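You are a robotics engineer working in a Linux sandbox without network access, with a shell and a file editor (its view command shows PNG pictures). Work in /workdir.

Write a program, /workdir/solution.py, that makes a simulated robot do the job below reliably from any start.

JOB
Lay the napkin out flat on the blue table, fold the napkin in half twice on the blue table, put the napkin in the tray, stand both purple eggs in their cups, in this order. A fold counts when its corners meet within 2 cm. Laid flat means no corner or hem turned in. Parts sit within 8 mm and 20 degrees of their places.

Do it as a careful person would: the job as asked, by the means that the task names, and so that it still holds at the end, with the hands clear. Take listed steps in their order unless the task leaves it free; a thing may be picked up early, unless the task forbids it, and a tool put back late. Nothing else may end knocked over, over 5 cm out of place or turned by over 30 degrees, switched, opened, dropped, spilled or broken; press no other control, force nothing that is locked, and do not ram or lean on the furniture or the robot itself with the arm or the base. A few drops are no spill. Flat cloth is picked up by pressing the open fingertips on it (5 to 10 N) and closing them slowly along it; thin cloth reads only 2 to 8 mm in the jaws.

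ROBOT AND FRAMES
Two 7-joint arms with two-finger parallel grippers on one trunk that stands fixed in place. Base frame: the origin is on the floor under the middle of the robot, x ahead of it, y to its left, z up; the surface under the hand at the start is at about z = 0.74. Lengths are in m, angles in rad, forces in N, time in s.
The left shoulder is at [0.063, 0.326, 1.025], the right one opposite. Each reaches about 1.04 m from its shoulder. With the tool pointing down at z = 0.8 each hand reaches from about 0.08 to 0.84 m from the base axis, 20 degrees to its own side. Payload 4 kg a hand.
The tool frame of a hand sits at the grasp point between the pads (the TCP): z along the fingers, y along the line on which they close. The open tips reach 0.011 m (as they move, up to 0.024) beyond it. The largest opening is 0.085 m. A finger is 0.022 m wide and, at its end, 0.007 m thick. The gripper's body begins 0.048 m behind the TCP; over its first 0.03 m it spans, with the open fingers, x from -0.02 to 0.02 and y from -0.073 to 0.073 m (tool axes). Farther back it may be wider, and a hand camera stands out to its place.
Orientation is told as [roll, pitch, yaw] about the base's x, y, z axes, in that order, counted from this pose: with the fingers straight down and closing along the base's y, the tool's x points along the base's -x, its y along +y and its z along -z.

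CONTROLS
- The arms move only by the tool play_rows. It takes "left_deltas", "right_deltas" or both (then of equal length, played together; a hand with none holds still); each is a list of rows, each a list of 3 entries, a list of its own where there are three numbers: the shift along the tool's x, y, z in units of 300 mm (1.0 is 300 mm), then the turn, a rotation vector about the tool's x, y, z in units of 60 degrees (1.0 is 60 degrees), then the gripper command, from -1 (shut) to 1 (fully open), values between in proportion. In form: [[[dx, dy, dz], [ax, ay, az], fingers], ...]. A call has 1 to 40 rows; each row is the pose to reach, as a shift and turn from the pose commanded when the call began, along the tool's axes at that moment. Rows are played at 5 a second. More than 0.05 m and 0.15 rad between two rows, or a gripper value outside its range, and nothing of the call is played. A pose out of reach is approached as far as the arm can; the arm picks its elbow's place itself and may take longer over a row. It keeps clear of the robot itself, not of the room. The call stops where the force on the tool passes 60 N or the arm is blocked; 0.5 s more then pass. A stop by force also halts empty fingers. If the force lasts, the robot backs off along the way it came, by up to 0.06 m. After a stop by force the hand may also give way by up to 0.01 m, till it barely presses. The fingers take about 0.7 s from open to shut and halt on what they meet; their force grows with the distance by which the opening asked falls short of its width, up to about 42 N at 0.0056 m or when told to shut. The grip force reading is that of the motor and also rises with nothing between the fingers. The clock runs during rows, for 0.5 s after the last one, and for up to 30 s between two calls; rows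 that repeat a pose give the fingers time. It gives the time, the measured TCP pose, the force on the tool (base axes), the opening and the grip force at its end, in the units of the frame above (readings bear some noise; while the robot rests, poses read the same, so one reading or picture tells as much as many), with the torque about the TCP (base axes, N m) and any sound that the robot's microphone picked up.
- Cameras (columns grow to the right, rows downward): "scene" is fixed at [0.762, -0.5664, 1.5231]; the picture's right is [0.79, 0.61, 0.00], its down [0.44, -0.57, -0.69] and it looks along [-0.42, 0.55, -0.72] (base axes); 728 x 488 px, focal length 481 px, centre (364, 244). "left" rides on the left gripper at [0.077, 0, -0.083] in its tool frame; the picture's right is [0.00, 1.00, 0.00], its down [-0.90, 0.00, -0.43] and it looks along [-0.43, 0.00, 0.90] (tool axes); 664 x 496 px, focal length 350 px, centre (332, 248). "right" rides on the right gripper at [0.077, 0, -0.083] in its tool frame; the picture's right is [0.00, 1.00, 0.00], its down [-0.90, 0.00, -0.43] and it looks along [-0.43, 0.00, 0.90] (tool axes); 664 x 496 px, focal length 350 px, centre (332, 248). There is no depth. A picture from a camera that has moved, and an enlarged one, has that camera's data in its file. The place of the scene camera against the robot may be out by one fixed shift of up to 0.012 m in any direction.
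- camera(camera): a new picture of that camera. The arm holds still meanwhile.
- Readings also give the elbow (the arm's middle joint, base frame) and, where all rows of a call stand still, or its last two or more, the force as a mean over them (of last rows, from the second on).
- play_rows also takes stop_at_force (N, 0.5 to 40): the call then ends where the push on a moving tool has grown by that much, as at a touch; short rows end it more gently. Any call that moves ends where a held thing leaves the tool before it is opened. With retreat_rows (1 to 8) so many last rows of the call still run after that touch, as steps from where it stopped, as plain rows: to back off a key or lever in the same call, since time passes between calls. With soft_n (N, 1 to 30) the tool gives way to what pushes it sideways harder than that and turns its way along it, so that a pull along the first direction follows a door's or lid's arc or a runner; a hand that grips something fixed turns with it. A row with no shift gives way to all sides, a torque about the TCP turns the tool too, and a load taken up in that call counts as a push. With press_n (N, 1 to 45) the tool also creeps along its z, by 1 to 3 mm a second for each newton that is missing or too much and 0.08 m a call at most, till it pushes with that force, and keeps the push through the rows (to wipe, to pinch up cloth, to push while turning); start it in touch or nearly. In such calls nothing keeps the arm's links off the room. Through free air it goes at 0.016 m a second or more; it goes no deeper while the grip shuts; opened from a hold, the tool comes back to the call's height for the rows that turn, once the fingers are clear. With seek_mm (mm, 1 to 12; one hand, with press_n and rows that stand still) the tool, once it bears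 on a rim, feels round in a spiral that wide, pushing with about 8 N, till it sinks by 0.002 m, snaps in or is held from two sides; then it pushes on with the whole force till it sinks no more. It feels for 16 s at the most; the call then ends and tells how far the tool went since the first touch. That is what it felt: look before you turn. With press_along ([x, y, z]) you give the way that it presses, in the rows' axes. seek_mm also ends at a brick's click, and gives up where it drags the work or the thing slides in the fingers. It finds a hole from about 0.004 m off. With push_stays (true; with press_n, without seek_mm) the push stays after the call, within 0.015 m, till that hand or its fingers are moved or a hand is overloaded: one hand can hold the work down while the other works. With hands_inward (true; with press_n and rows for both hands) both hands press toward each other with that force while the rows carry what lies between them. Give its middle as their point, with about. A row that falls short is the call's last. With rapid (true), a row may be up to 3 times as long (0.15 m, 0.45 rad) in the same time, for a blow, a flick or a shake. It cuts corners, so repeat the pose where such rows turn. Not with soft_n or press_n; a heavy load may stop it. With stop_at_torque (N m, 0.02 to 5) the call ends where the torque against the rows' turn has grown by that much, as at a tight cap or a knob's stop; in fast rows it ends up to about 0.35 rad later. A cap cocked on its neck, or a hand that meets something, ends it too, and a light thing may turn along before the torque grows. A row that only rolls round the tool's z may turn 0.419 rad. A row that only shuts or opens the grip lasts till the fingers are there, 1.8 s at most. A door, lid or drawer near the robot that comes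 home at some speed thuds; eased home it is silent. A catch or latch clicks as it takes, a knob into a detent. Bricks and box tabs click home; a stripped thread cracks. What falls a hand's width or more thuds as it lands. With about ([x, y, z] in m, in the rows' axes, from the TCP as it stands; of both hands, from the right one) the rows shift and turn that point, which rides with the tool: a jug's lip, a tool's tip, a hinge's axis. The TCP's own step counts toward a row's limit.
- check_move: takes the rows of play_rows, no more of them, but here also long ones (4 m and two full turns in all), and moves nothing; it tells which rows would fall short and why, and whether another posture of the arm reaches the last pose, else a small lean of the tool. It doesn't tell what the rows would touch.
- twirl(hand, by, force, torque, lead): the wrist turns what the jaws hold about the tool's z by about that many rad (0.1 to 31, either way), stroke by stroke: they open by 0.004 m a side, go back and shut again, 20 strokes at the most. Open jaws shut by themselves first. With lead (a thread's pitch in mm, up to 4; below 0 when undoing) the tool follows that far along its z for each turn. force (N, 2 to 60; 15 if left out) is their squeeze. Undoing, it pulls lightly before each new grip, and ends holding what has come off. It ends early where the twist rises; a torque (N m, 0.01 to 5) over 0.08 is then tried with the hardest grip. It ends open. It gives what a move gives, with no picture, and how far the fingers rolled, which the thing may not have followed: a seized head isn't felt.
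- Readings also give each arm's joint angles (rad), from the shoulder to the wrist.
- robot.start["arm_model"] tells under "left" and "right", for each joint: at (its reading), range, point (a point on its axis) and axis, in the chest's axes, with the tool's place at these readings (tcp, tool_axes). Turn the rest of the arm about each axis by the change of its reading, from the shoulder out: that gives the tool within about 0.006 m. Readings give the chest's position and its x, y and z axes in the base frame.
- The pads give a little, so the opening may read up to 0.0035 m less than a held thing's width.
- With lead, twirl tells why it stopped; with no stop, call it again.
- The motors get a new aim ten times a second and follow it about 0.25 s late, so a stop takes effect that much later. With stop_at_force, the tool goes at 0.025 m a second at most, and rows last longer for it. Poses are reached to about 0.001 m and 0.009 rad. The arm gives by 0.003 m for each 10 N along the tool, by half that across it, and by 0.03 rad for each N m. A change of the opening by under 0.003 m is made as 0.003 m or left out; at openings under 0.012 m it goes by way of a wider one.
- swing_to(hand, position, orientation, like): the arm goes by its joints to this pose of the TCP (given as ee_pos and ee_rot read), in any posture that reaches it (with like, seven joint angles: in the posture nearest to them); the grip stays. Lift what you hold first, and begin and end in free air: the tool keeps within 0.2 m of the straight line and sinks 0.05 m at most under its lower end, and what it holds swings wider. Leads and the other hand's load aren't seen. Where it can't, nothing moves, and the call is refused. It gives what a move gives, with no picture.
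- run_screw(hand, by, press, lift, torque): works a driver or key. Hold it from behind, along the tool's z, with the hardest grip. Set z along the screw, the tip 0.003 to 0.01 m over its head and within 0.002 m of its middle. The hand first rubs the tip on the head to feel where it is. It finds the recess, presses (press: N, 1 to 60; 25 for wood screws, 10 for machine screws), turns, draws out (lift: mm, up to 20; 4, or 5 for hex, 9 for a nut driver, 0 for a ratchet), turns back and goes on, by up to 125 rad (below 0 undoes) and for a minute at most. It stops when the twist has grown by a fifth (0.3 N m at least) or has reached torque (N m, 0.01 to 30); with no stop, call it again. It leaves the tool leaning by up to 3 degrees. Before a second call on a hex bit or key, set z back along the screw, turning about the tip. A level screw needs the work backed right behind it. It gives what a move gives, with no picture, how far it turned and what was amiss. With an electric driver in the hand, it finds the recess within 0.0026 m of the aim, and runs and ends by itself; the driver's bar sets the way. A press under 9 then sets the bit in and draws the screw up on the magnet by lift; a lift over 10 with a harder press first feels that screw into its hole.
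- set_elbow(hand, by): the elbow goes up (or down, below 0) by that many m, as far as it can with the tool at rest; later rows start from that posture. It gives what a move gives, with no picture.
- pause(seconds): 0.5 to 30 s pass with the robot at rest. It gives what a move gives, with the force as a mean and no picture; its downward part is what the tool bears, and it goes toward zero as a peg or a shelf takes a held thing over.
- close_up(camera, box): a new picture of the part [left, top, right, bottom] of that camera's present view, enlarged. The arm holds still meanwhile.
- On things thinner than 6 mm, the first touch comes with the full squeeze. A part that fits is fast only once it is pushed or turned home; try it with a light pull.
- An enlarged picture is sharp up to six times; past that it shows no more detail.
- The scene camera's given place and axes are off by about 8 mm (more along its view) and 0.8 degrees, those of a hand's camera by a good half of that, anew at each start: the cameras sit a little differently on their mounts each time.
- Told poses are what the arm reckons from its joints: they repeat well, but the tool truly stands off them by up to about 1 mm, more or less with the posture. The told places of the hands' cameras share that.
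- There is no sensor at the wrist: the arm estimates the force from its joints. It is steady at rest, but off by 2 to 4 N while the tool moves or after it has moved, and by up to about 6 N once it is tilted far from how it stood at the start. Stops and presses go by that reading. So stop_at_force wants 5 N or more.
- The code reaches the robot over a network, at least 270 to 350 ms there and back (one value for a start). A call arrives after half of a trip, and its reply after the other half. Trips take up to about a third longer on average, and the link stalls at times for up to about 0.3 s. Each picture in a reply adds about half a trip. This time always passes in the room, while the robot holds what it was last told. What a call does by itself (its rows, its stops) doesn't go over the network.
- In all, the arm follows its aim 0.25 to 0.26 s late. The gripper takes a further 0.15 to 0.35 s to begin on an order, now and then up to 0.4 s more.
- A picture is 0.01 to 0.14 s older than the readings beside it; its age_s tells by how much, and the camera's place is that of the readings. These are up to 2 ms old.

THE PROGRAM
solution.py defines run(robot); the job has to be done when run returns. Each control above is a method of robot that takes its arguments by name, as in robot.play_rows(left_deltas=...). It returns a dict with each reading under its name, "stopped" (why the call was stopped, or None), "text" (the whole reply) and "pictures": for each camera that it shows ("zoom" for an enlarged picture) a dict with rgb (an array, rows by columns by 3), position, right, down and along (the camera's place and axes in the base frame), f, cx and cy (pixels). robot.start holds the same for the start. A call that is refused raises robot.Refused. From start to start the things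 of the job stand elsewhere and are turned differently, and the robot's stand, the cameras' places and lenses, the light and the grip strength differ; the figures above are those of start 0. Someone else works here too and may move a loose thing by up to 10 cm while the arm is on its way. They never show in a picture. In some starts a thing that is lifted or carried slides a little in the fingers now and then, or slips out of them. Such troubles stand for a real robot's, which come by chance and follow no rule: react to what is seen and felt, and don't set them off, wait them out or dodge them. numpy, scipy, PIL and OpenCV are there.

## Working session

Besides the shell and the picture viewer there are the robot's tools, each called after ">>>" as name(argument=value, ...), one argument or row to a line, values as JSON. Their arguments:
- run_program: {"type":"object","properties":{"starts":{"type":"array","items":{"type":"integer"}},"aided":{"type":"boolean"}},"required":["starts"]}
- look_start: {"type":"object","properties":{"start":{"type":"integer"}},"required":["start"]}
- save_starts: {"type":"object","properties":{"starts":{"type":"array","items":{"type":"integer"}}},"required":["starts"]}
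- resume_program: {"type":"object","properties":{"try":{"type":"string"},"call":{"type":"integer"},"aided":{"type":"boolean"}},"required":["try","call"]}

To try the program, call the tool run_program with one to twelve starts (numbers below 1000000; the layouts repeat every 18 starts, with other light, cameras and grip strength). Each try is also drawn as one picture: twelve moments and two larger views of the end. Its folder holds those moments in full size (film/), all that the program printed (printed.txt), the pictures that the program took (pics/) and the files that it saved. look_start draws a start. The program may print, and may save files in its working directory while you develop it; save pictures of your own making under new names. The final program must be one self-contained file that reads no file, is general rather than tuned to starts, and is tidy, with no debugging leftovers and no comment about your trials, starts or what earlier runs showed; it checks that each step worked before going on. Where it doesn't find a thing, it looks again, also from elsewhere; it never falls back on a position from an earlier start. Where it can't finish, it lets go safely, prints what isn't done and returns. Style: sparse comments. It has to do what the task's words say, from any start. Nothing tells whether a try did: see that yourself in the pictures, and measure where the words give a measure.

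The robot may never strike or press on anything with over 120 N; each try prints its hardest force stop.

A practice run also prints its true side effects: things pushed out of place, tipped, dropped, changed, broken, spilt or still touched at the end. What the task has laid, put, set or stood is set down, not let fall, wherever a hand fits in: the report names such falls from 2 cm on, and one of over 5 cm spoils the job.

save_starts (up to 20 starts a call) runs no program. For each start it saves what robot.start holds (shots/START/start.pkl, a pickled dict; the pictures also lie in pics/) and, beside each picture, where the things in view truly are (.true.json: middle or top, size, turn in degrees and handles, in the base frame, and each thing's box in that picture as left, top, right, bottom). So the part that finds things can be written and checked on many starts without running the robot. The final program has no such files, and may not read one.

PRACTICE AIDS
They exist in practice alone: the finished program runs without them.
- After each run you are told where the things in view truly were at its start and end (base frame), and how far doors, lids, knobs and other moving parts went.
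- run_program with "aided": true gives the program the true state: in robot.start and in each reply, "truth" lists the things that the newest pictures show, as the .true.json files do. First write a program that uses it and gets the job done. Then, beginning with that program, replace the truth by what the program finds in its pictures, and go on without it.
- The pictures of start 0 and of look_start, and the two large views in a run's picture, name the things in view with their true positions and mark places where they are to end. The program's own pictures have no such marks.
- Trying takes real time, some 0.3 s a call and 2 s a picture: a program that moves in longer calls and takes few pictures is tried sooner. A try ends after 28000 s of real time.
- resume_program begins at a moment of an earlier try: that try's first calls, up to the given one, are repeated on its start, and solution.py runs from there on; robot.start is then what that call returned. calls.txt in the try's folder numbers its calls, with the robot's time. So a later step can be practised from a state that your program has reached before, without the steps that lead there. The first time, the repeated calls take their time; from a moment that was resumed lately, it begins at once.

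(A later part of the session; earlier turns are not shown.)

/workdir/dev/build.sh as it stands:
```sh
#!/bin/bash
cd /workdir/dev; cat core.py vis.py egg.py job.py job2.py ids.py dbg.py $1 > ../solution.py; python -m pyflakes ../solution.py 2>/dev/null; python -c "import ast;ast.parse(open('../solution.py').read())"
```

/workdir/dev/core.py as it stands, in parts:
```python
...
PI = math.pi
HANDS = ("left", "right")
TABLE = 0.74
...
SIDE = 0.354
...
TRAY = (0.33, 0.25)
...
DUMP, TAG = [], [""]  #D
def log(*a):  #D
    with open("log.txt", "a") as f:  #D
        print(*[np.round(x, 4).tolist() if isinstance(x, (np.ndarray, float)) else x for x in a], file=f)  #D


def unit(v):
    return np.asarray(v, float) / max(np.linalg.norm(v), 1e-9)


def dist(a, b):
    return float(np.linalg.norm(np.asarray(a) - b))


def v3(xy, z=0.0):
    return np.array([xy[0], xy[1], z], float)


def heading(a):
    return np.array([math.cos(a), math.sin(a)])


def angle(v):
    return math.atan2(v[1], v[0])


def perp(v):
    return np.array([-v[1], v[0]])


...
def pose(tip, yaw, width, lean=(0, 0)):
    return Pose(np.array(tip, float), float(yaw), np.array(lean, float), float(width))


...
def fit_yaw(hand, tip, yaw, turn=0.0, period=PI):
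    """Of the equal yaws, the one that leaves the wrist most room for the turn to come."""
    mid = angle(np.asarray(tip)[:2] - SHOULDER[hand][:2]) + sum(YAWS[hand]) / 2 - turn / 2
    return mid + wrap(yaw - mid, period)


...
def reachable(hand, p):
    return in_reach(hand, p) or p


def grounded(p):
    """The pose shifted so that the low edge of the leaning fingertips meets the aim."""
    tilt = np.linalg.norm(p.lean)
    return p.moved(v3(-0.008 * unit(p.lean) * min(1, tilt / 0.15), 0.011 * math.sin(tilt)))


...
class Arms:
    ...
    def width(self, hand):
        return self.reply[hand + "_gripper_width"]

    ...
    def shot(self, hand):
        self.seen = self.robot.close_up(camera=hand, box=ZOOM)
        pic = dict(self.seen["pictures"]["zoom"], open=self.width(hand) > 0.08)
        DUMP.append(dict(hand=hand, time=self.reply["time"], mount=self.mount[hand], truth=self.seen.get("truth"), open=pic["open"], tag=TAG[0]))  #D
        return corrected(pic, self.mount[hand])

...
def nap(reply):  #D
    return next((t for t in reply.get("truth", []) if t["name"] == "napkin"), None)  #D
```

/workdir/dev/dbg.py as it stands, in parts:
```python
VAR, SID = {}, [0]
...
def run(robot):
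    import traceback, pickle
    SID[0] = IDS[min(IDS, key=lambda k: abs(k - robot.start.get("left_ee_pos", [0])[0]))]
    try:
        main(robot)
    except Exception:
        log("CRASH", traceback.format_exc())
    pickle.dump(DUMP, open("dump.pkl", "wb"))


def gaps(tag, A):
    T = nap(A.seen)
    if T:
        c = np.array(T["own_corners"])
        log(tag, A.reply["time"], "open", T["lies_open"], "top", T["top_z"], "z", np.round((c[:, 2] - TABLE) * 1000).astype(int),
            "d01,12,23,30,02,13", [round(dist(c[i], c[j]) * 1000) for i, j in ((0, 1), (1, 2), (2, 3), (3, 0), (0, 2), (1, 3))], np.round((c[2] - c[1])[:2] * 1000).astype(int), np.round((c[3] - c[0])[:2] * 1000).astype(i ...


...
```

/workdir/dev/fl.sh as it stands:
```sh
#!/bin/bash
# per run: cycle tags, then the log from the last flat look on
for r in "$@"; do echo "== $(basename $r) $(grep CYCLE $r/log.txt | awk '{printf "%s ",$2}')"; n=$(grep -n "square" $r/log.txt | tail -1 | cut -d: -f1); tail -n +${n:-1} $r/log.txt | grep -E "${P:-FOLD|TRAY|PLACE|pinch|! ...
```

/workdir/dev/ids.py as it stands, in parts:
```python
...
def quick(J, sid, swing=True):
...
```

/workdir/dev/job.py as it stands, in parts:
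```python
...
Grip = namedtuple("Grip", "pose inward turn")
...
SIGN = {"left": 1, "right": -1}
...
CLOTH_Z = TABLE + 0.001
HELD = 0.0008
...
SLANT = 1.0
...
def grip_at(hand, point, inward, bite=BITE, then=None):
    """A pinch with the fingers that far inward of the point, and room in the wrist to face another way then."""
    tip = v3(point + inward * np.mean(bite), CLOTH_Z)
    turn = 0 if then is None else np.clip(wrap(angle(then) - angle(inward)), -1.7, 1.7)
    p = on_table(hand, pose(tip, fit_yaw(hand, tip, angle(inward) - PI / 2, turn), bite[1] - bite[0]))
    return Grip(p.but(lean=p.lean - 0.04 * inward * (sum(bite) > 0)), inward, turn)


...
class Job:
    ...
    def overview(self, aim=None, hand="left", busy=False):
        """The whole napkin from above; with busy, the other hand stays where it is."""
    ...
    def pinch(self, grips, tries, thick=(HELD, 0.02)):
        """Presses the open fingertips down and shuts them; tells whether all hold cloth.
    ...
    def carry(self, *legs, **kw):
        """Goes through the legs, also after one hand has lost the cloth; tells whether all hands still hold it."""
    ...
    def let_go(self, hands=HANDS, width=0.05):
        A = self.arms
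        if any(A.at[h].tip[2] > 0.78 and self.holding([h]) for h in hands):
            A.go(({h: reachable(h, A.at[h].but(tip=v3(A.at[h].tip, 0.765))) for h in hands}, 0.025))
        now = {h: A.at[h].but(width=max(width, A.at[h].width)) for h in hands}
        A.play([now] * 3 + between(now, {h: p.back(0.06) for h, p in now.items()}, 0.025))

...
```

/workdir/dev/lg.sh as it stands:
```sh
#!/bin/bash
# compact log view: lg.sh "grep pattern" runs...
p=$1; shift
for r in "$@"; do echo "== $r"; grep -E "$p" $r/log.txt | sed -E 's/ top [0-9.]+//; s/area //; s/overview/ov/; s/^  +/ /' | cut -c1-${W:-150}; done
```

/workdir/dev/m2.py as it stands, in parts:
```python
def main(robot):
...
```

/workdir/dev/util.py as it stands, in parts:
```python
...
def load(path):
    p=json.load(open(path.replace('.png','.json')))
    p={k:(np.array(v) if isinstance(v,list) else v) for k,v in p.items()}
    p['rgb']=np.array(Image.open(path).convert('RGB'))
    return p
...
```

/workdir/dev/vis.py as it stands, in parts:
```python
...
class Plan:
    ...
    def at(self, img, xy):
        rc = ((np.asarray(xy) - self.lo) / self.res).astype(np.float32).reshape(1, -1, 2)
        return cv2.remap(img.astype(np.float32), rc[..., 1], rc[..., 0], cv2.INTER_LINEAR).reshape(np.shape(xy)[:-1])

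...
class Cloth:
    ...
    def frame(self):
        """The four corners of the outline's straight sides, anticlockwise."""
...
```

```bash
cd /workdir; P="FOLD|TRAY|PLACE|pinch|@" dev/fl.sh runs/047_* | cut -c1-140 | head -150; sed -n '/def stroke_corners/,/def flatten/p' dev/job_045.py
```

```text
== 047_start0 w1 w-1 w1 
 pinch 303.1 [(left,0.0026),(right,0.0019)]
FOLD1 323.4 open 0.51 z [1,0,1,1] [344,21,356,9,362,339] [-9,19] [-1,9]
 @start [[-367,-12,1],[-22,-19,0],[-4,-9,1],[-361,-6,1]] 362 362 []
 pinch 332.1 [(left,0.0038),(right,0.0019)]
FOLD1 341.8 open 0.5 z [1,0,1,1] [333,20,349,9,350,333] [-7,19] [5,8]
 @start [[-355,-18,1],[-21,-18,0],[-5,-7,1],[-354,-9,1]] 350 350 []
 pinch 350.7 [(left,0.0045),(right,0.0019)]
FOLD1 360.4 open 0.49 z [1,0,1,4] [312,20,342,15,329,325] [-7,19] [15,-1]
 @start [[-333,-18,1],[-20,-18,0],[-4,-6,1],[-346,-11,4]] 342 342 []
 pinch 369.3 [(left,0.0029),(right,0.0032)]
 @carried [[-34,-12,8],[-16,-19,0],[2,-9,1],[-35,-4,19]] 41 37 [0.0029,0.0035]
 @opened [[-58,-6,19],[-16,-19,0],[1,-8,1],[-15,-9,20]] 62 59 []
 @swept [[-38,4,15],[-10,-19,0],[8,-7,1],[7,-9,16]] 49 47 []
FOLD2 394.3 open 0.27 z [15,0,1,16] [39,22,15,47,49,26] [-8,20] [-45,14]
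 pinch 401.9 [(right,0.0026)]
TRAY 417.4 open 0.26 z [20,6,6,20] [47,3,22,30,49,20] [1,3] [-8,29]
PLACE [-0.007,-0.002] [-0.002,0.0]
== 047_start1 w1 w-1T w1 w-1T 
 pinch 362.6 [(left,0.0021),(right,0.0021)]
FOLD1 384.0 open 0.51 z [1,1,7,8] [356,6,356,7,356,356] [1,2] [0,1]
 @start [[-357,-5,1],[-1,-6,1],[0,-3,7],[-356,-4,8]] 356 356 []
 pinch 392.9 [(left,0.0088),(right,0.0032)]
FOLD1 403.0 open 0.5 z [6,1,7,17] [350,6,350,11,350,350] [1,2] [-1,-1]
 @start [[-351,-4,6],[-1,-4,1],[-1,-2,7],[-350,-6,17]] 350 350 []
 pinch 412.6 [(left,0.0067),(right,0.0036)]
FOLD1 422.0 open 0.49 z [1,1,7,22] [336,6,344,22,337,343] [0,2] [5,-3]
 @start [[-337,-9,1],[-1,-3,1],[0,-1,7],[-343,-9,22]] 344 343 []
 pinch 430.0 [(left,0.0032),(right,0.0036)]
 @carried [[-34,1,16],[2,-4,1],[2,-2,6],[-45,-5,25]] 53 48 [0.0032,0.0036]
 @opened [[-38,3,14],[2,-2,1],[1,-1,7],[-43,1,26]] 51 45 []
 @swept [[2,5,13],[-2,-1,1],[-2,0,3],[9,3,6]] 14 11 []
FOLD2 455.6 open 0.26 z [13,1,3,6] [14,2,12,10,12,12] [1,1] [-7,2]
 pinch 463.2 [(right,0.0107)]
TRAY 478.8 open 0.26 z [18,7,10,13] [15,3,8,18,13,10] [1,1] [-7,16]
PLACE [0.0,0.003] [-0.0,-0.0]
== 047_start11 w1 w-1 
 pinch 165.3 [(left,0.0019),(right,0.0019)]
FOLD1 185.6 open 0.49 z [1,1,1,3] [356,1,349,7,355,350] [1,0] [-7,1]
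 @start [[-357,-5,1],[-1,-7,1],[-2,-6,1],[-351,-8,3]] 356 356 []
 pinch 194.0 [(left,0.0019),(right,0.0019)]
FOLD1 203.8 open 0.48 z [7,1,1,13] [345,2,340,12,343,342] [2,0] [-8,-6]
 @start [[-346,-11,7],[-1,-5,1],[-2,-4,1],[-342,-21,13]] 345 345 []
 pinch 212.8 [(left,0.0043),(right,0.0019)]
FOLD1 222.4 open 0.48 z [10,1,1,21] [339,3,337,14,337,340] [3,0] [-5,-8]
 @start [[-340,-10,10],[-1,-4,1],[-3,-3,1],[-339,-19,21]] 340 339 []
 pinch 231.0 [(left,0.0029),(right,0.0031)]
 @carried [[-37,-4,9],[-1,-3,1],[-3,-1,1],[-36,-33,40]] 60 46 [0.0029,0.0031]
 @opened [[-39,3,18],[-1,-3,1],[-3,-2,1],[5,-16,23]] 49 49 []
 @swept [[-36,5,11],[-4,-3,1],[-7,-1,1],[14,-2,1]] 51 50 []
FOLD2 255.8 open 0.27 z [11,1,1,1] [34,3,21,51,31,18] [3,0] [-46,20]
 pinch 263.5 [(right,0.0036)]
TRAY 288.4 open 0.25 z [16,6,6,6] [24,1,15,37,23,14] [0,-1] [-3,35]
PLACE [-0.001,-0.02] [-0.002,-0.002]
== 047_start13 w-1 w1 w1 w-1 w-1T 
 pinch 296.1 [(left,0.0024),(right,0.002)]
FOLD1 315.7 open 0.51 z [5,1,2,2] [7,355,5,353,351,357] [-297,195] [-300,186]
 @start [[-357,1,5],[-361,-4,1],[-5,-4,2],[-4,-9,2]] 357 357 []
 pinch 324.0 [(left,0.0048),(right,0.0027)]
 @carried [[-32,-13,33],[-35,-9,21],[-5,-2,2],[-1,-7,1]] 45 34 [0.0048,0.0031]
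 @opened [[-2,-4,9],[-15,-12,13],[-4,-1,1],[2,-5,1]] 22 18 []
 @swept [[35,11,2],[33,1,7],[15,-7,1],[21,-8,1]] 27 27 []
FOLD2 353.1 open 0.28 z [2,7,1,1] [12,20,6,24,27,16] [11,-16] [1,-24]
 pinch 360.6 [(right,0.0037)]
TRAY 376.5 open 0.26 z [9,13,6,7] [12,10,5,23,18,13] [-5,-5] [-19,-12]
PLACE [0.003,-0.015] [-0.0,0.0]
== 047_start15 w1 w-1 w1T w1 w-1T w1 w-1 w1 
 pinch 528.0 [(left,0.0019),(right,0.0019)]
FOLD1 548.9 open 0.5 z [8,3,4,6] [354,11,355,8,363,347] [-3,11] [-6,5]
 @start [[-363,-5,8],[-9,-10,3],[-1,-2,4],[-356,-3,6]] 363 363 []
 pinch 557.9 [(left,0.004),(right,0.0032)]
 @carried [[-34,-10,25],[-15,-1,1],[-6,6,6],[-34,-6,39]] 45 32 [0.0024,0.0019]
 @opened [[-12,-28,6],[-15,-4,1],[-7,4,5],[0,-9,3]] 32 32 []
 @swept [[-11,-22,4],[-14,-5,1],[-5,2,4],[0,-10,3]] 25 25 []
FOLD2 584.4 open 0.26 z [4,1,4,3] [18,12,14,16,25,15] [-4,11] [-3,16]
 pinch 592.8 [(right,0.0024)]
TRAY 609.4 open 0.25 z [11,6,10,10] [20,9,14,14,26,7] [7,4] [3,14]
PLACE [-0.025,-0.012] [-0.0,-0.0]
== 047_start16 w1 
 pinch 122.0 [(left,0.002),(right,0.002)]
FOLD1 142.1 open 0.51 z [1,1,2,4] [357,4,355,7,361,351] [-3,2] [-3,6]
 @start [[-362,-3,1],[-5,-4,1],[-1,-4,2],[-356,0,4]] 361 361 []
 pinch 150.8 [(left,0.0056),(right,0.0036)]
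 @carried [[-36,3,7],[-4,-4,1],[-1,-3,1],[-43,3,13]] 45 43 [0.0056,0.0036]
 @opened [[-26,2,18],[-3,-4,1],[-1,-3,1],[-10,3,19]] 31 26 []
 @swept [[-11,4,12],[-7,-4,1],[-4,-3,2],[-4,4,10]] 14 9 []
FOLD2 175.8 open 0.27 z [12,1,2,10] [14,3,11,7,14,12] [-2,2] [-5,4]
 pinch 183.4 [(right,0.0063)]
TRAY 200.0 open 0.25 z [17,6,7,15] [19,1,11,8,18,12] [0,-1] [0,8]
PLACE [-0.007,-0.013] [-0.001,-0.001]
== 047_start2 w1 
 pinch 122.1 [(left,0.0024),(right,0.0024)]
FOLD1 143.0 open 0.51 z [1,1,1,1] [356,11,359,8,365,350] [-3,11] [-3,7]
 @start [[-363,-8,1],[-7,-12,1],[2,-4,1],[-357,-4,1]] 365 365 []
 pinch 151.2 [(left,0.0016),(right,0.002)]
FOLD1 161.6 open 0.5 z [1,1,1,2] [358,10,334,31,365,327] [-1,10] [-28,14]
 @start [[-363,-8,1],[-5,-9,1],[2,-2,1],[-332,-12,2]] 365 365 []
 pinch 169.9 [(left,0.0016),(right,0.0024)]
FOLD1 179.4 open 0.5 z [1,1,1,3] [354,10,342,21,361,336] [-1,10] [-21,3]
 @start [[-359,-7,1],[-5,-9,1],[2,-1,1],[-340,-16,3]] 361 361 []
 pinch 188.2 [(left,0.0027),(right,0.0108)]
== 047_start3 w1 w-1 w1 w1T 
 pinch 267.6 [(left,0.0024),(right,0.0024)]
FOLD1 288.1 open 0.51 z [2,1,1,2] [3,355,5,353,358,350] [302,-187] [298,-189]
 @start [[-1,-4,2],[-3,-6,1],[-359,-4,1],[-354,-6,2]] 358 358 []
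 pinch 297.2 [(left,0.0077),(right,0.0032)]
FOLD1 307.1 open 0.5 z [2,1,1,4] [2,328,17,346,330,344] [277,-176] [289,-191]
 @start [[0,-2,2],[-2,-4,1],[-331,-7,1],[-347,-12,4]] 346 346 []
 pinch 315.7 [(left,0.0066),(right,0.0063)]
FOLD1 325.8 open 0.5 z [2,1,1,1] [2,346,4,348,347,347] [293,-184] [292,-190]
 @start [[-1,-2,2],[-2,-4,1],[-348,-5,1],[-349,-9,1]] 348 348 []
 pinch 334.5 [(left,0.0021),(right,0.0056)]
== 047_start4 w1 w-1 w1T 
 pinch 230.6 [(left,0.0021),(right,0.0021)]
FOLD1 251.6 open 0.49 z [1,9,1,1] [354,41,356,29,354,358] [-20,-35] [-12,-26]
 @start [[-358,-8,1],[-5,-9,9],[-7,-50,1],[-362,-36,1]] 358 358 []
 pinch 260.1 [(left,0.0068),(right,0.0044)]
FOLD1 269.7 open 0.49 z [3,10,1,1] [344,40,347,29,345,349] [-21,-33] [-12,-26]
 @start [[-349,-8,3],[-5,-8,10],[-6,-47,1],[-353,-37,1]] 349 349 []
 pinch 278.8 [(left,0.0047),(right,0.0065)]
FOLD1 288.3 open 0.48 z [13,10,1,1] [335,41,321,34,338,322] [-22,-34] [-28,-16]
 @start [[-340,-6,13],[-5,-6,10],[-5,-46,1],[-326,-35,1]] 338 338 []
 pinch 297.1 [(left,0.006),(right,0.006)]
== 047_start5 w1 
 pinch 124.9 [(left,0.0021),(right,0.0025)]
FOLD1 145.2 open 0.53 z [1,1,2,6] [357,14,356,37,371,342] [-11,9] [5,36]
 @start [[-373,-38,1],[-18,-6,1],[-4,-4,2],[-359,-4,6]] 371 371 []
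 pinch 153.4 [(left,0.0036),(right,0.0032)]
 @carried [[-131,-71,3],[-14,-4,1],[0,0,1],[-32,-1,13]] 149 149 [0.0021,0.0032]
 @opened [[-129,-57,5],[-15,-3,1],[-1,-1,2],[-29,10,2]] 139 139 []
 @swept [[-28,-26,5],[-15,-6,1],[0,-5,2],[-28,8,2]] 35 35 []
FOLD2 177.7 open 0.29 z [5,1,2,2] [24,15,31,34,35,19] [-13,8] [17,29]
 pinch 185.2 [(right,0.0112)]
== 047_start8 w1 w1 w1 w-1 w1 w1 
 pinch 423.1 [(left,0.0019),(right,0.0019)]
FOLD1 443.3 open 0.5 z [1,1,7,2] [358,8,356,1,357,358] [4,3] [-1,0]
 @start [[-360,-9,1],[-2,-13,1],[-4,-8,7],[-359,-10,2]] 358 358 []
 pinch 452.3 [(left,0.0029),(right,0.0051)]
 @carried [[-37,-6,7],[1,-6,2],[-1,-4,10],[-34,-4,11]] 38 38 [0.0029,0.0032]
 @opened [[-50,-9,24],[1,-6,1],[0,-3,6],[-17,-7,20]] 56 51 []
 @swept [[-16,10,20],[31,-9,1],[32,-7,5],[33,-2,16]] 54 51 []
FOLD2 478.2 open 0.27 z [20,1,5,16] [54,4,12,50,53,17] [0,2] [-47,16]
 pinch 487.0 [(right,0.0104)]
TRAY 504.1 open 0.26 z [23,6,10,19] [45,5,11,36,43,16] [3,0] [-5,35]
PLACE [-0.001,-0.008] [-0.0,0.002]
== 047_start9 w1 
 pinch 122.9 [(left,0.0024),(right,0.0024)]
FOLD1 143.0 open 0.5 z [1,1,5,2] [358,11,357,6,351,364] [10,3] [5,-3]
 @start [[-360,-12,1],[-2,-12,1],[-9,-4,5],[-366,-13,2]] 364 364 []
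 pinch 151.3 [(left,0.002),(right,0.0064)]
```

```bash
cd /workdir; ls shots | tr '\n' ' '; python - <<'E'
import json,glob,re
for r in sorted(glob.glob('runs/047_*')):
    print(r, [ (json.load(open(f))['f']) for f in sorted(glob.glob(r+'/pics/*_zoom.json'))[:1]], json.load(open('shots/%s/pics/000_left.json'%r.split('start')[1]))['f'] if glob.glob('shots/%s/pics/000_left.json'%r.split('start')[1]) else None)
E
for r in runs/047_*; do t=$(grep -B1 "square" $r/log.txt | grep overview | tail -1 | awk '{print $2}'); echo $r $t $(grep -n close_up $r/calls.txt | tail -12 | awk '{printf "%s:%s ",$1,$2}' | cut -c1-10); done; head -5 runs/047_start2/calls.txt; grep -E "square|overview" runs/047_start2/log.txt | head
```

```text
0 1 10 11 12 13 14 15 16 17 2 3 4 5 6 7 8 9 runs/047_start0 [560.0] 350.0
runs/047_start1 [560.0] 350.0
runs/047_start11 [560.0] 350.0
runs/047_start13 [560.0] 350.0
runs/047_start15 [560.0] 350.0
runs/047_start16 [560.0] 350.0
runs/047_start2 [560.0] 350.0
runs/047_start3 [560.0] 350.0
runs/047_start4 [560.0] 350.0
runs/047_start5 [560.0] 350.0
runs/047_start8 [560.0] 350.0
runs/047_start9 [560.0] 350.0
runs/047_start0 287.3 75:75:233.
runs/047_start1 348.1 92:92:293.
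runs/047_start11 145.5 52:52:186.
runs/047_start13 282.5 63:63:191.
runs/047_start15 517.5 133:133:42
runs/047_start16 107.2 6:6:24.8 7
runs/047_start2 108.9 4:4:20.6 6
runs/047_start3 253.9 31:31:92.8
runs/047_start4 216.3 17:17:60.0
runs/047_start5 110.8 33:33:109.
runs/047_start8 408.9 105:105:32
runs/047_start9 109.4 4:4:21.6 6
1 8.8 s swing_to
2 18.0 s swing_to
3 20.2 s play_rows
4 20.6 s close_up
5 25.6 s play_rows
overview 20.2 0.29 top 0.8 [233, 51, 114, 246] z [1, 18, 1, 1] area 0.299  c3k1:0.61(4,-1) c2k1:-0.46(-3,-7)
overview 54.7 0.87 top 0.76 [341, 350, 317, 312] z [3, 1, 5, 1] area 0.899  c1k1:0.92(2,1) c2k0:0.90(6,0) c0k2:0.88(0,-2) c3k2:0.76(5,-7)
  square 0.8994 0.3241 [11, 0, 6, 21] 0.0245
overview 85.6 0.94 top 0.749 [348, 349, 350, 347] z [4, 1, 3, 1] area 0.971  c2k0:0.96(5,1) c1k1:0.91(3,2) c0k2:0.86(0,-2) c3k1:0.84(3,-2)
  square 0.9711 0.3458 [2, 2, 1, 0] 0.0028
overview 108.9 0.96 top 0.748 [353, 355, 350, 348] z [4, 1, 2, 1] area 0.985  c2k0:0.95(4,1) c1k1:0.90(1,2) c3k1:0.89(3,-2) c0k2:0.87(0,-3)
  square 0.9852 0.3455 [1, 2, 1, 1] 0.0026
overview 143.0 0.51 top 0.755 [8, 356, 11, 359] z [1, 1, 1, 1] area 0.516  c2k0:0.95(2,1) c1k1:0.89(-91,-142) c0k2:0.87(-95,-143) c0k1:0.47(4,0)
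overview 161.6 0.5 top 0.756 [31, 358, 10, 334] z [1, 1, 1, 2] area 0.511  c2k0:0.96(2,1) c3k2:0.89(-70,-146) c1k1:0.88(-98,-135) c0k2:0.46(5,0)
overview 179.4 0.5 top 0.755 [21, 354, 10, 342] z [1, 1, 1, 3] area 0.510  c2k0:0.96(2,1) c1k1:0.89(-100,-136) c3k2:0.74(-79,-137) c0k2:0.18(4,-3)
```

```bash
cd /workdir/dev; cat > pts.py <<'E'
"""pts.py 'regex' [index] runs...: resume points = the close_up after the matching log line's time; adds them to times.py"""
import sys,re,os
pat,k=sys.argv[1],int(sys.argv[2]); T={}
if os.path.exists('/workdir/dev/times.py'): exec(open('/workdir/dev/times.py').read()); T=TIMES
for r in sys.argv[3:]:
    L=open(r+'/log.txt').read().split('\n')
    hits=[i for i,l in enumerate(L) if re.search(pat,l)]
    if len(hits)<=max(k,-k-1): continue
    i=hits[k]
    t=next(float(l.split()[1]) for l in L[i::-1] if re.match(r'(overview|FOLD1|FOLD2|TRAY|FLAT) ',l))
    n,tt=next((int(c.split()[0]),float(c.split()[1])) for c in open(r+'/calls.txt') if 'close_up' in c and float(c.split()[1])>=t-0.05)
    sid=int(r.rstrip('/').split('start')[1].split('_')[0]); T[tt]=sid
    print(os.path.basename(r.rstrip('/')),n,tt,end='; ')
open('/workdir/dev/times.py','w').write(f"TIMES = {T}\n")
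E
cd /workdir; python dev/pts.py "square" -1 runs/047_*; echo; python dev/pts.py "^FOLD1" 0 runs/047_*; cat dev/times.py; ls runs | tail -30 | tr '\n' ' '
cd dev; sed -i 's/ids.py dbg.py/ids.py times.py dbg.py/' build.sh
python - <<'E'
import re
s=open('dbg.py').read()
s=s.replace('''    try:
        main(robot)''','''    if robot.start["time"] > 1:
        SID[0] = TIMES[min(TIMES, key=lambda t: abs(t - robot.start["time"]))]
        log("resumed", robot.start["time"], SID[0])
    try:
        main(robot)''')
s+='''

def hung(tag, A, along, origin=None, cam="left"):
    TAG[0] = tag
    A.shot(cam)
    T = nap(A.seen)
    if T:
        c = np.array(T["own_corners"])
        o = np.mean([A.at[h].tip[:2] for h in HANDS], 0) if origin is None else origin
        q = np.stack([(c[:, :2] - o) @ along, (c[:, :2] - o) @ perp(along), c[:, 2] - TABLE], 1)
        log("  @" + tag, str(np.round(q * 1000).astype(int).tolist()).replace(" ", ""), [A.width(h) for h in HANDS if A.width(h) < 0.02])
'''
open('dbg.py','w').write(s)
E
```

```text
047_start0 93 287.7; 047_start1 110 348.5; 047_start11 44 145.9; 047_start13 92 282.8; 047_start15 161 517.8; 047_start16 33 107.6; 047_start2 33 109.2; 047_start3 82 254.4; 047_start4 67 216.7; 047_start5 35 111.1; 047_start8 132 409.3; 047_start9 33 109.8; 
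047_start0 101 323.8; 047_start1 118 384.4; 047_start11 52 186.1; 047_start13 100 316.0; 047_start15 169 549.2; 047_start16 41 142.4; 047_start2 41 143.4; 047_start3 90 288.5; 047_start4 75 252.0; 047_start5 43 145.5; 047_start8 140 443.7; 047_start9 41 143.4; TIMES = {287.7: 0, 348.5: 1, 145.9: 11, 282.8: 13, 517.8: 15, 107.6: 16, 109.2: 2, 254.4: 3, 216.7: 4, 111.1: 5, 409.3: 8, 109.8: 9, 323.8: 0, 384.4: 1, 186.1: 11, 316.0: 13, 549.2: 15, 142.4: 16, 143.4: 9, 288.5: 3, 252.0: 4, 145.5: 5, 443.7: 8}
041_start16 041_start3 041_start5 041_start7 041_start8 041_start9 042_start1 042_start11 042_start13 042_start15 042_start3 042_start5 042_start7 042_start9 043_start4 044_start4 045_start3 046_start3 047_start0 047_start1 047_start11 047_start13 047_start15 047_start16 047_start2 047_start3 047_start4 047_start5 047_start8 047_start9 
```

```bash
cd /workdir/dev; cat > e23.py <<'E'


def fold(self, frame, second):
    A = self.arms
    sides = [i for i in range(4) if dist(frame[i], frame[i - 1]) > 0.26]
    left = max(sides, key=lambda i: frame[i][1] + frame[i - 1][1])
    grips, half = {}, 0.025
    for h, i in (("left", left), ("right", left - 2)):
        hem, along = (frame[i] + frame[i - 1]) / 2, unit(frame[i] - frame[i - 1])
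        if second:
            inward = perp(along)
            tip = v3(hem + {"left": 0.028, "right": 0.016}[h] * inward, CLOTH_Z)
            yaw = fit_yaw(h, tip, angle(inward * SIGN[h]), 0, 2 * PI)
            grips[h] = Grip(grounded(reachable(h, pose(tip, yaw, 2 * half, -inward * {"left": 0.08, "right": 0.36}[h]))), along, 0)
        else:
            grips[h] = grip_at(h, hem + 0.018 * perp(along), along, (-half, half), heading(angle(along) + SLANT))
    hung("start", A, along, frame.mean(0))
    if not self.pinch(grips, [(0, 0), (0.006, 0)], (HELD, 0.02)):
        return self.let_go()
    hung("pinched", A, along)
    ends = [A.at[h].tip[:2] for h in HANDS]
    start, span, first = np.mean(ends, 0), dist(*ends) - 0.002, angle(ends[0] - ends[1])
    turn = 0 if second else PI / 2 + SLANT - first
    trail = heading(first + turn + (PI / 2 if second else -PI / 2))
    goal = self.site + (0.02, -0.02) - trail * SIDE / 4
    base = dict(A.at)

    def at(middle, z, part=1.0):
        row = {h: pose(v3(middle + SIGN[h] * span / 2 * heading(first + turn * part), TABLE + z), g.pose.yaw + turn * part, 0, base[h].lean * second) for h, g in grips.items()}
        return {h: reachable(h, p) if second else grounded(reachable(h, p)) for h, p in row.items()}

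    def ahead(d, z):
        return at(goal + trail * d, z)

    over = goal + trail * 0.23
    lift = [(at(start, 0.19, 0), 0.025), *[(at(start + (over - start) * t, 0.19, t), 0.025) for t in (0.25, 0.5, 0.75, 1)], (at(over, 0.19), 1, 5)]
    self.carry(*lift)
    hung("hangs", A, trail)
    self.carry(*[(ahead(d, z), 0.018) for d, z in ((0.22, 0.165), (0.15, 0.135), (0.03, 0.025))], (ahead(0, 0.01), 0.012))
    hung("laid", A, trail)
    self.let_go(width=0.025)
    hung("free", A, trail)
    return -trail


def main(robot):
    J = Job(robot); A = J.arms
    quick(J, SID[0], False)
    fold(J, J.overview().frame(), False)
    TAG[0] = "fold1"
    cloth = J.overview()
    gaps("FOLD1", A)
    facing = fold(J, cloth.frame(), True)
    TAG[0] = "fold2"
    cloth = J.overview()
    gaps("FOLD2", A)
E
./build.sh e23.py
```

```text
(no output)
```

>>> resume_program(
  try="047_start16",
  call=33,
  aided=true,
)

```text
start 16: the program ran to its end; ended at 177 s after 27 calls; force stops 0; side effects: none; picture: runs/048_start16/film.png
truly, at the start (base frame, m): napkin middle [0.508, 0.108, 0.756], its own corners [[0.49, 0.077, 0.74], [0.428, 0.056, 0.745], [0.402, 0.193, 0.741], [0.671, 0.116, 0.742]], 36% lying open; blue table top [0.547, 0.198, 0.74], turned 90.0 degrees; breakfast tray top [0.402, -0.28, 0.745], turned -90.0 degrees; purple egg middle [0.355, -0.54, 0.761], turned -165.0 degrees; purple egg middle [0.527, -0.501, 0.775], turned 89.0 degrees; double egg cup middle [0.525, -0.28, 0.76], turned 90.0 degrees; tray middle [0.402, -0.28, 0.75], turned -90.0 degrees; drying stand middle [0.493, -0.5, 0.747], turned 179.0 degrees; green iced cake middle [0.367, 0.4, 0.752], turned -175.0 degrees
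truly, at the end (base frame, m): napkin middle [0.531, 0.079, 0.744], its own corners [[0.502, 0.195, 0.741], [0.509, 0.198, 0.741], [0.514, 0.201, 0.741], [0.52, 0.189, 0.741]], 26% lying open; blue table top [0.547, 0.198, 0.74], turned 90.0 degrees; breakfast tray top [0.402, -0.28, 0.745], turned -90.0 degrees; purple egg middle [0.355, -0.54, 0.761], turned -165.0 degrees; purple egg middle [0.527, -0.501, 0.775], turned 89.0 degrees; tray middle [0.402, -0.28, 0.75], turned -90.0 degrees; double egg cup middle [0.525, -0.28, 0.76], turned 90.0 degrees; drying stand middle [0.493, -0.5, 0.747], turned 179.0 degrees
truly, parts that move: pink cake box right back ear turns from 90 (shut) to 0 (open) degrees: 0 at the start, 0 to 0 on the way, 0 at the end; pink cake box right side turns from 90 (shut) to 0 (open) degrees: 0 at the start, 0 to 0 on the way, 0 at the end; pink cake box right front ear turns from 90 (shut) to 0 (open) degrees: -0 at the start, -0 to -0 on the way, -0 at the end; pink cake box right lid wing turns from 90 (shut) to 0 (open) degrees: 0 at the start, 0 to 0 on the way, 0 at the end; pink cake box front wall turns from 90 (shut) to 0 (open) degrees: -0 at the start, -0 to -0 on the way, -0 at the end; pink cake box back wall turns from 90 (shut) to 0 (open) degrees: -0 at the start, -0 to -0 on the way, -0 at the end; pink cake box wall top turns from 90 (shut) to 0 (open) degrees: -0 at the start, -0 to -0 on the way, -0 at the end; pink cake box lid turns from 90 (shut) to 0 (open) degrees: -0 at the start, -0 to -0 on the way, -0 at the end
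```

>>> resume_program(
  try="047_start5",
  call=35,
  aided=true,
)

```text
start 5: the program ran to its end; ended at 186 s after 30 calls; force stops 0; side effects: none; picture: runs/049_start5/film.png
truly, at the start (base frame, m): napkin middle [0.564, 0.33, 0.757], its own corners [[0.537, 0.293, 0.741], [0.465, 0.333, 0.766], [0.503, 0.449, 0.741], [0.707, 0.273, 0.741]], 32% lying open; blue table top [0.597, 0.348, 0.74], turned 90.0 degrees; breakfast tray top [0.452, -0.13, 0.745], turned -90.0 degrees; purple egg middle [0.4, -0.347, 0.761], turned -173.0 degrees; purple egg middle [0.607, -0.322, 0.775], turned 83.0 degrees; tray middle [0.452, -0.13, 0.75], turned -90.0 degrees; double egg cup middle [0.575, -0.13, 0.76], turned 90.0 degrees; drying stand middle [0.573, -0.318, 0.747], turned 173.0 degrees; green iced cake middle [0.417, 0.55, 0.752], turned -175.0 degrees
truly, at the end (base frame, m): napkin middle [0.53, 0.26, 0.746], its own corners [[0.529, 0.37, 0.741], [0.536, 0.376, 0.741], [0.571, 0.379, 0.743], [0.529, 0.318, 0.741]], 26% lying open; blue table top [0.597, 0.348, 0.74], turned 90.0 degrees; breakfast tray top [0.452, -0.13, 0.745], turned -90.0 degrees; purple egg middle [0.4, -0.347, 0.761], turned -173.0 degrees; purple egg middle [0.607, -0.322, 0.775], turned 83.0 degrees; tray middle [0.452, -0.13, 0.75], turned -90.0 degrees; double egg cup middle [0.575, -0.13, 0.76], turned 90.0 degrees; drying stand middle [0.573, -0.318, 0.747], turned 173.0 degrees
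truly, parts that move: pink cake box right side turns from 90 (shut) to 0 (open) degrees: 0 at the start, 0 to 0 on the way, 0 at the end; pink cake box right back ear turns from 90 (shut) to 0 (open) degrees: 0 at the start, 0 to 0 on the way, 0 at the end; pink cake box right front ear turns from 90 (shut) to 0 (open) degrees: -0 at the start, -0 to -0 on the way, -0 at the end; pink cake box right lid wing turns from 90 (shut) to 0 (open) degrees: 0 at the start, 0 to 0 on the way, 0 at the end; pink cake box back wall turns from 90 (shut) to 0 (open) degrees: -0 at the start, -0 to -0 on the way, -0 at the end; pink cake box lid turns from 90 (shut) to 0 (open) degrees: -0 at the start, -0 to -0 on the way, -0 at the end; pink cake box front wall turns from 90 (shut) to 0 (open) degrees: -0 at the start, -0 to -0 on the way, -0 at the end; pink cake box wall top turns from 90 (shut) to 0 (open) degrees: -0 at the start, -0 to -0 on the way, -0 at the end
```

>>> resume_program(
  try="047_start4",
  call=67,
  aided=true,
)

```text
start 4: the program ran to its end; ended at 286 s after 27 calls; force stops 0; side effects: none; picture: runs/050_start4/film.png
truly, at the start (base frame, m): napkin middle [0.582, 0.204, 0.757], its own corners [[0.572, 0.151, 0.74], [0.495, 0.159, 0.745], [0.527, 0.286, 0.742], [0.756, 0.202, 0.743]], 34% lying open; blue table top [0.647, 0.248, 0.74], turned 90.0 degrees; breakfast tray top [0.502, -0.23, 0.745], turned -90.0 degrees; purple egg middle [0.715, -0.438, 0.761], turned 69.0 degrees; purple egg middle [0.542, -0.405, 0.775], turned 88.0 degrees; green iced cake middle [0.467, 0.45, 0.752], turned -175.0 degrees; drying stand middle [0.508, -0.404, 0.747], turned 178.0 degrees; pink cake box right side middle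 [0.5, 0.542, 0.741], turned to 0.0 degrees (shut 90.0, open 0.0)
truly, at the end (base frame, m): napkin middle [0.559, 0.13, 0.744], its own corners [[0.549, 0.242, 0.741], [0.525, 0.249, 0.749], [0.509, 0.221, 0.741], [0.525, 0.241, 0.741]], 26% lying open; blue table top [0.647, 0.248, 0.74], turned 90.0 degrees; breakfast tray top [0.502, -0.23, 0.745], turned -90.0 degrees; purple egg middle [0.715, -0.438, 0.761], turned 69.0 degrees; purple egg middle [0.542, -0.405, 0.775], turned 88.0 degrees; tray middle [0.502, -0.23, 0.75], turned -90.0 degrees; drying stand middle [0.508, -0.404, 0.747], turned 178.0 degrees; double egg cup middle [0.625, -0.23, 0.76], turned 90.0 degrees
truly, parts that move: pink cake box right side turns from 90 (shut) to 0 (open) degrees: 0 at the start, 0 to 0 on the way, 0 at the end; pink cake box right front ear turns from 90 (shut) to 0 (open) degrees: -0 at the start, -0 to -0 on the way, -0 at the end; pink cake box right back ear turns from 90 (shut) to 0 (open) degrees: 0 at the start, 0 to 0 on the way, 0 at the end; pink cake box right lid wing turns from 90 (shut) to 0 (open) degrees: 0 at the start, 0 to 0 on the way, 0 at the end; pink cake box back wall turns from 90 (shut) to 0 (open) degrees: -0 at the start, -0 to -0 on the way, -0 at the end; pink cake box front wall turns from 90 (shut) to 0 (open) degrees: -0 at the start, -0 to -0 on the way, -0 at the end; pink cake box wall top turns from 90 (shut) to 0 (open) degrees: -0 at the start, -0 to -0 on the way, -0 at the end; pink cake box lid turns from 90 (shut) to 0 (open) degrees: -0 at the start, -0 to -0 on the way, -0 at the end
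```

>>> resume_program(
  try="047_start11",
  call=44,
  aided=true,
)

```text
start 11: the program ran to its end; ended at 214 s after 27 calls; force stops 0; side effects: none; picture: runs/051_start11/film.png
truly, at the start (base frame, m): napkin middle [0.651, 0.239, 0.758], its own corners [[0.611, 0.213, 0.74], [0.546, 0.241, 0.747], [0.625, 0.327, 0.741], [0.813, 0.186, 0.741]], 35% lying open; breakfast tray top [0.502, -0.18, 0.745], turned -90.0 degrees; purple egg middle [0.714, -0.316, 0.761], turned 108.0 degrees; purple egg middle [0.354, -0.361, 0.761], turned -4.0 degrees; tray middle [0.502, -0.18, 0.75], turned -90.0 degrees; double egg cup middle [0.625, -0.18, 0.76], turned 90.0 degrees; drying stand middle [0.537, -0.365, 0.747], turned -180.0 degrees; green iced cake middle [0.467, 0.5, 0.752], turned -175.0 degrees
truly, at the end (base frame, m): napkin middle [0.567, 0.178, 0.745], its own corners [[0.538, 0.289, 0.741], [0.535, 0.298, 0.741], [0.556, 0.301, 0.741], [0.553, 0.28, 0.741]], 26% lying open; blue table top [0.647, 0.298, 0.74], turned 90.0 degrees; breakfast tray top [0.502, -0.18, 0.745], turned -90.0 degrees; purple egg middle [0.714, -0.316, 0.761], turned 108.0 degrees; purple egg middle [0.354, -0.361, 0.761], turned -4.0 degrees; tray middle [0.502, -0.18, 0.75], turned -90.0 degrees; drying stand middle [0.537, -0.365, 0.747], turned -180.0 degrees; double egg cup middle [0.625, -0.18, 0.76], turned 90.0 degrees
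truly, parts that move: pink cake box right back ear turns from 90 (shut) to 0 (open) degrees: 0 at the start, 0 to 0 on the way, 0 at the end; pink cake box right lid wing turns from 90 (shut) to 0 (open) degrees: 0 at the start, 0 to 0 on the way, 0 at the end; pink cake box right side turns from 90 (shut) to 0 (open) degrees: 0 at the start, 0 to 0 on the way, 0 at the end; pink cake box right front ear turns from 90 (shut) to 0 (open) degrees: -0 at the start, -0 to -0 on the way, -0 at the end; pink cake box lid turns from 90 (shut) to 0 (open) degrees: -0 at the start, -0 to -0 on the way, -0 at the end; pink cake box back wall turns from 90 (shut) to 0 (open) degrees: -0 at the start, -0 to -0 on the way, -0 at the end; pink cake box lid flap turns from 90 (shut) to 0 (open) degrees: 0 at the start, 0 to 0 on the way, 0 at the end
```

```bash
cd /workdir; dev/lg.sh "FOLD|@|!|CRASH|Error" $(ls -d runs/* | tail -4)
```

```text
== runs/048_start16
 @start [[-176,-174,1],[-171,181,1],[180,176,1],[178,-174,1]] []
 @pinched [[-159,-175,1],[-156,181,1],[162,180,1],[161,-175,1]] [0.002, 0.002]
 @hangs [[0,-182,30],[-15,172,23],[-8,176,26],[10,-174,28]] [0.002, 0.002]
 @laid [[158,-174,1],[151,180,1],[156,184,1],[163,-170,4]] [0.002, 0.002]
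 @free [[158,-174,1],[152,181,1],[156,184,1],[163,-170,4]] []
FOLD1 142.4 open 0.51 z [1, 1, 1, 4] d01,12,23,30,02,13 [355, 5, 353, 8, 358, 351] [0, 5] [-1, 7]
 @start [[179,85,1],[-177,81,1],[-179,86,1],[174,90,4]] []
 @pinched [[167,73,1],[-149,94,1],[-148,99,1],[159,80,3]] [0.002, 0.0026]
 @hangs [[2,-91,18],[4,-99,32],[-1,-107,42],[-6,-96,33]] [0.002, 0.0026]
 @laid [[153,-95,1],[148,-102,1],[143,-107,1],[135,-99,1]] [0.002, 0.0023]
 @free [[154,-103,1],[149,-109,1],[147,-115,1],[135,-108,1]] []
FOLD2 176.6 open 0.26 z [1, 1, 1, 1] d01,12,23,30,02,13 [8, 6, 13, 19, 13, 14] [5, 3] [18, -6]
== runs/049_start5
 @start [[-183,-172,2],[-169,181,1],[182,173,1],[171,-179,7]] []
 @pinched [[-167,-170,2],[-147,187,1],[159,176,1],[154,-180,7]] [0.0021, 0.0021]
 @hangs [[-4,-184,30],[-19,168,25],[-1,172,26],[17,-181,35]] [0.0021, 0.0021]
 @laid [[160,-181,1],[158,177,1],[161,177,1],[159,-178,8]] [0.0021, 0.0021]
 @free [[160,-181,1],[158,177,1],[161,177,1],[159,-178,8]] []
FOLD1 151.0 open 0.51 z [1, 1, 1, 8] d01,12,23,30,02,13 [358, 3, 356, 8, 359, 355] [1, 3] [-3, 1]
 @start [[180,84,1],[-178,82,1],[-178,85,1],[177,83,8]] []
 @pinched [[161,92,1],[-158,93,1],[-145,103,1],[156,93,8]] [0.0032, 0.008]
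 ! 167.7 stopped in row 3 (right hand): the held thing left the tool; the commanded pose is now the measured one
 @hangs [[-2,-111,29],[-4,-110,35],[-2,-146,67],[-12,-100,35]] [0.0032, 0.0]
 @laid [[146,-129,1],[144,-137,1],[116,-159,3],[118,-85,1]] [0.0032, 0.0]
 @free [[147,-137,1],[145,-146,1],[117,-168,3],[119,-94,1]] []
FOLD2 185.1 open 0.26 z [1, 1, 3, 1] d01,12,23,30,02,13 [9, 35, 74, 52, 43, 58] [35, 3] [0, -52]
== runs/050_start4
 @start [[164,-174,1],[183,173,8],[-160,177,9],[-185,-175,9]] []
 @pinched [[144,-181,1],[164,172,9],[-135,184,10],[-166,-172,8]] [0.0021, 0.0021]
 @hangs [[32,-175,34],[1,171,25],[-36,172,30],[-7,-183,27]] [0.0021, 0.0021]
 @laid [[156,-170,1],[152,183,8],[115,180,1],[127,-175,1]] [0.0021, 0.0021]
 @free [[156,-170,1],[152,182,8],[116,179,1],[128,-175,1]] []
FOLD1 256.2 open 0.49 z [1, 8, 1, 1] d01,12,23,30,02,13 [353, 37, 355, 28, 352, 358] [-17, -32] [-11, -26]
 @start [[174,82,1],[-179,79,8],[-176,43,1],[179,54,1]] []
 @pinched [[146,91,1],[-163,85,8],[-160,50,1],[159,58,1]] [0.0036, 0.0021]
 @hangs [[-6,-107,42],[26,-89,26],[0,-67,21],[14,-78,20]] [0.0036, 0.0021]
 @laid [[139,-101,1],[163,-93,8],[162,-62,1],[158,-86,2]] [0.0036, 0.0021]
 @free [[144,-106,1],[168,-99,9],[167,-66,1],[164,-92,1]] []
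FOLD2 285.1 open 0.26 z [1, 9, 1, 1] d01,12,23,30,02,13 [26, 33, 26, 24, 45, 11] [-16, -28] [-24, -1]
== runs/051_start11
 @start [[-180,-172,3],[-172,181,2],[175,166,1],[172,-171,5]] []
 @pinched [[-161,-178,3],[-161,179,1],[160,172,1],[155,-176,4]] [0.0019, 0.0019]
 @hangs [[-6,-182,29],[-6,173,24],[-5,170,26],[12,-175,36]] [0.0019, 0.0019]
 @laid [[162,-174,1],[156,182,1],[162,178,1],[159,-169,2]] [0.0019, 0.0019]
 @free [[162,-174,1],[156,182,1],[162,178,1],[159,-170,2]] []
FOLD1 184.2 open 0.5 z [1, 1, 1, 2] d01,12,23,30,02,13 [356, 8, 348, 5, 352, 352] [7, 3] [-5, 0]
 @start [[178,84,1],[-178,80,1],[-174,87,1],[173,81,2]] []
 @pinched [[169,78,1],[-157,87,1],[-142,97,1],[157,79,6]] [0.0019, 0.0024]
 @hangs [[-6,-87,20],[2,-93,25],[-7,-100,44],[-17,-82,33]] [0.0019, 0.0019]
 @laid [[151,-90,1],[157,-96,1],[142,-109,1],[133,-90,1]] [0.0019, 0.0019]
 @free [[151,-99,1],[158,-105,1],[142,-119,1],[133,-99,1]] []
FOLD2 213.6 open 0.26 z [1, 1, 1, 1] d01,12,23,30,02,13 [9, 21, 21, 17, 22, 25] [21, 3] [15, -9]
```

```bash
cd /workdir; ls -l --time-style=full-iso runs/04[89]*/log.txt runs/05*/log.txt solution.py | awk '{print $7,$9}'; python dev/dv.py 4 0.42 330 "tag in ('fold1','fold2')" runs/048_* runs/049_* runs/050_* runs/051_*
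```

```text
16:42:12.663333271 runs/048_start16/log.txt
16:52:38.746624939 runs/049_start5/log.txt
17:08:04.319866572 runs/050_start4/log.txt
17:16:38.121755131 runs/051_start11/log.txt
16:32:34.217928071 solution.py
```

View /workdir/w/m.png

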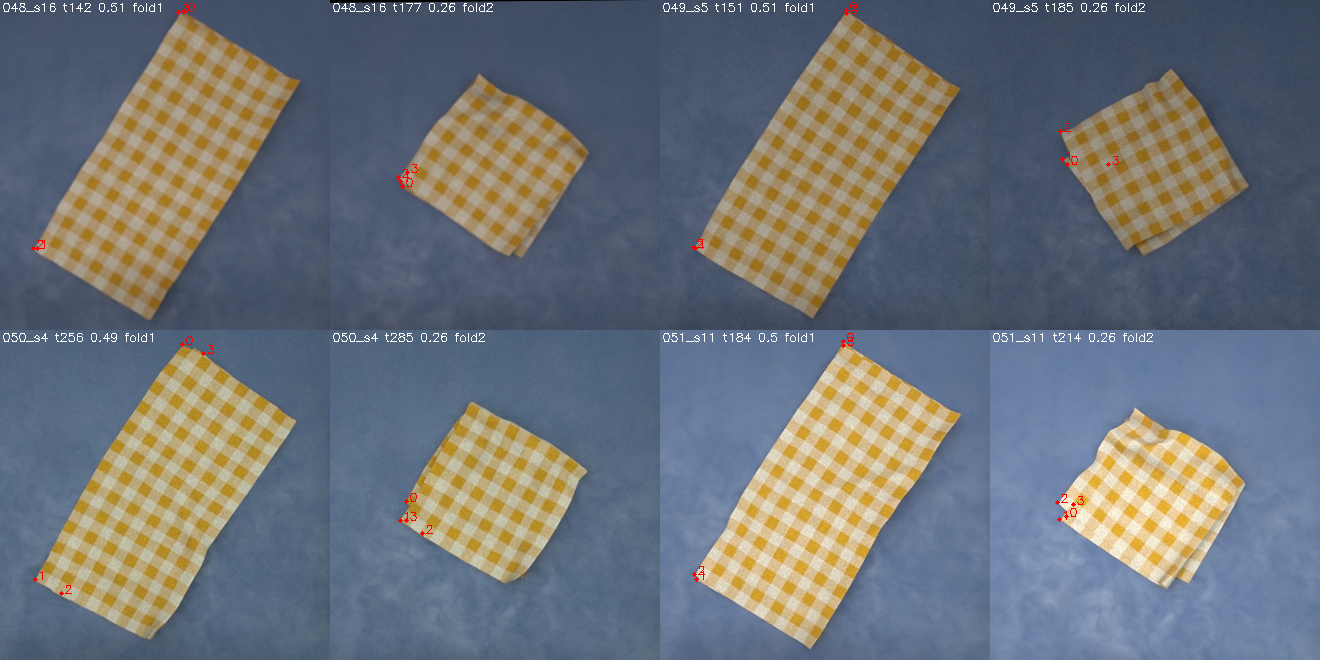

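```bash
cd /workdir; ls runs/050_start4/film runs/050_start4/pics | head -40 | tr '\n' ' '; cat dev/mont.py | head -20; python - <<'E'
from PIL import Image
import glob
fs=sorted(glob.glob('/workdir/runs/050_start4/pics/*_zoom.png'))
print(len(fs))
ims=[Image.open(f).convert('RGB').resize((440,329)) for f in fs[-12:]]
W=Image.new('RGB',(440*3,329*2))
for i,k in enumerate((3,4,5,9,10,8)): W.paste(ims[k-1 if False else k],((i%3)*440,(i//3)*329))
W.save('/workdir/w/m.png')
E
```

```text
runs/050_start4/film: 00_0s.png 01_24s.png 02_40s.png 03_60s.png 04_83s.png 05_100s.png 06_119s.png 07_142s.png 08_173s.png 09_210s.png 10_241s.png 11_286s.png  runs/050_start4/pics: 092_zoom.json 092_zoom.png 094_zoom.json 094_zoom.png 095_zoom.json 095_zoom.png 099_zoom.json 099_zoom.png 102_zoom.json 102_zoom.png 104_zoom.json 104_zoom.png 106_zoom.json 106_zoom.png 110_zoom.json 110_zoom.png 111_zoom.json 111_zoom.png 114_zoom.json 114_zoom.png 117_zoom.json 117_zoom.png 119_zoom.json 119_zoom.png 121_zoom.json import sys
from PIL import Image, ImageDraw
def mont(out, files, cols=2, scale=1.0):
    ims=[Image.open(f).convert('RGB') for f in files]
    w=int(max(i.width for i in ims)*scale); h=int(max(i.height for i in ims)*scale)
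    rows=(len(ims)+cols-1)//cols
    M=Image.new('RGB',(w*cols,h*rows))
    for k,(i,f) in enumerate(zip(ims,files)):
        i=i.resize((int(i.width*scale),int(i.height*scale)),Image.LANCZOS)
        ImageDraw.Draw(i).text((3,3),'/'.join(f.split('/')[-3:]).replace('pics/',''),fill=(255,0,0))
        M.paste(i,((k%cols)*w,(k//cols)*h))
    M.save(out)
if __name__=='__main__':
    mont(sys.argv[1],sys.argv[4:],int(sys.argv[2]),float(sys.argv[3]))
14
```

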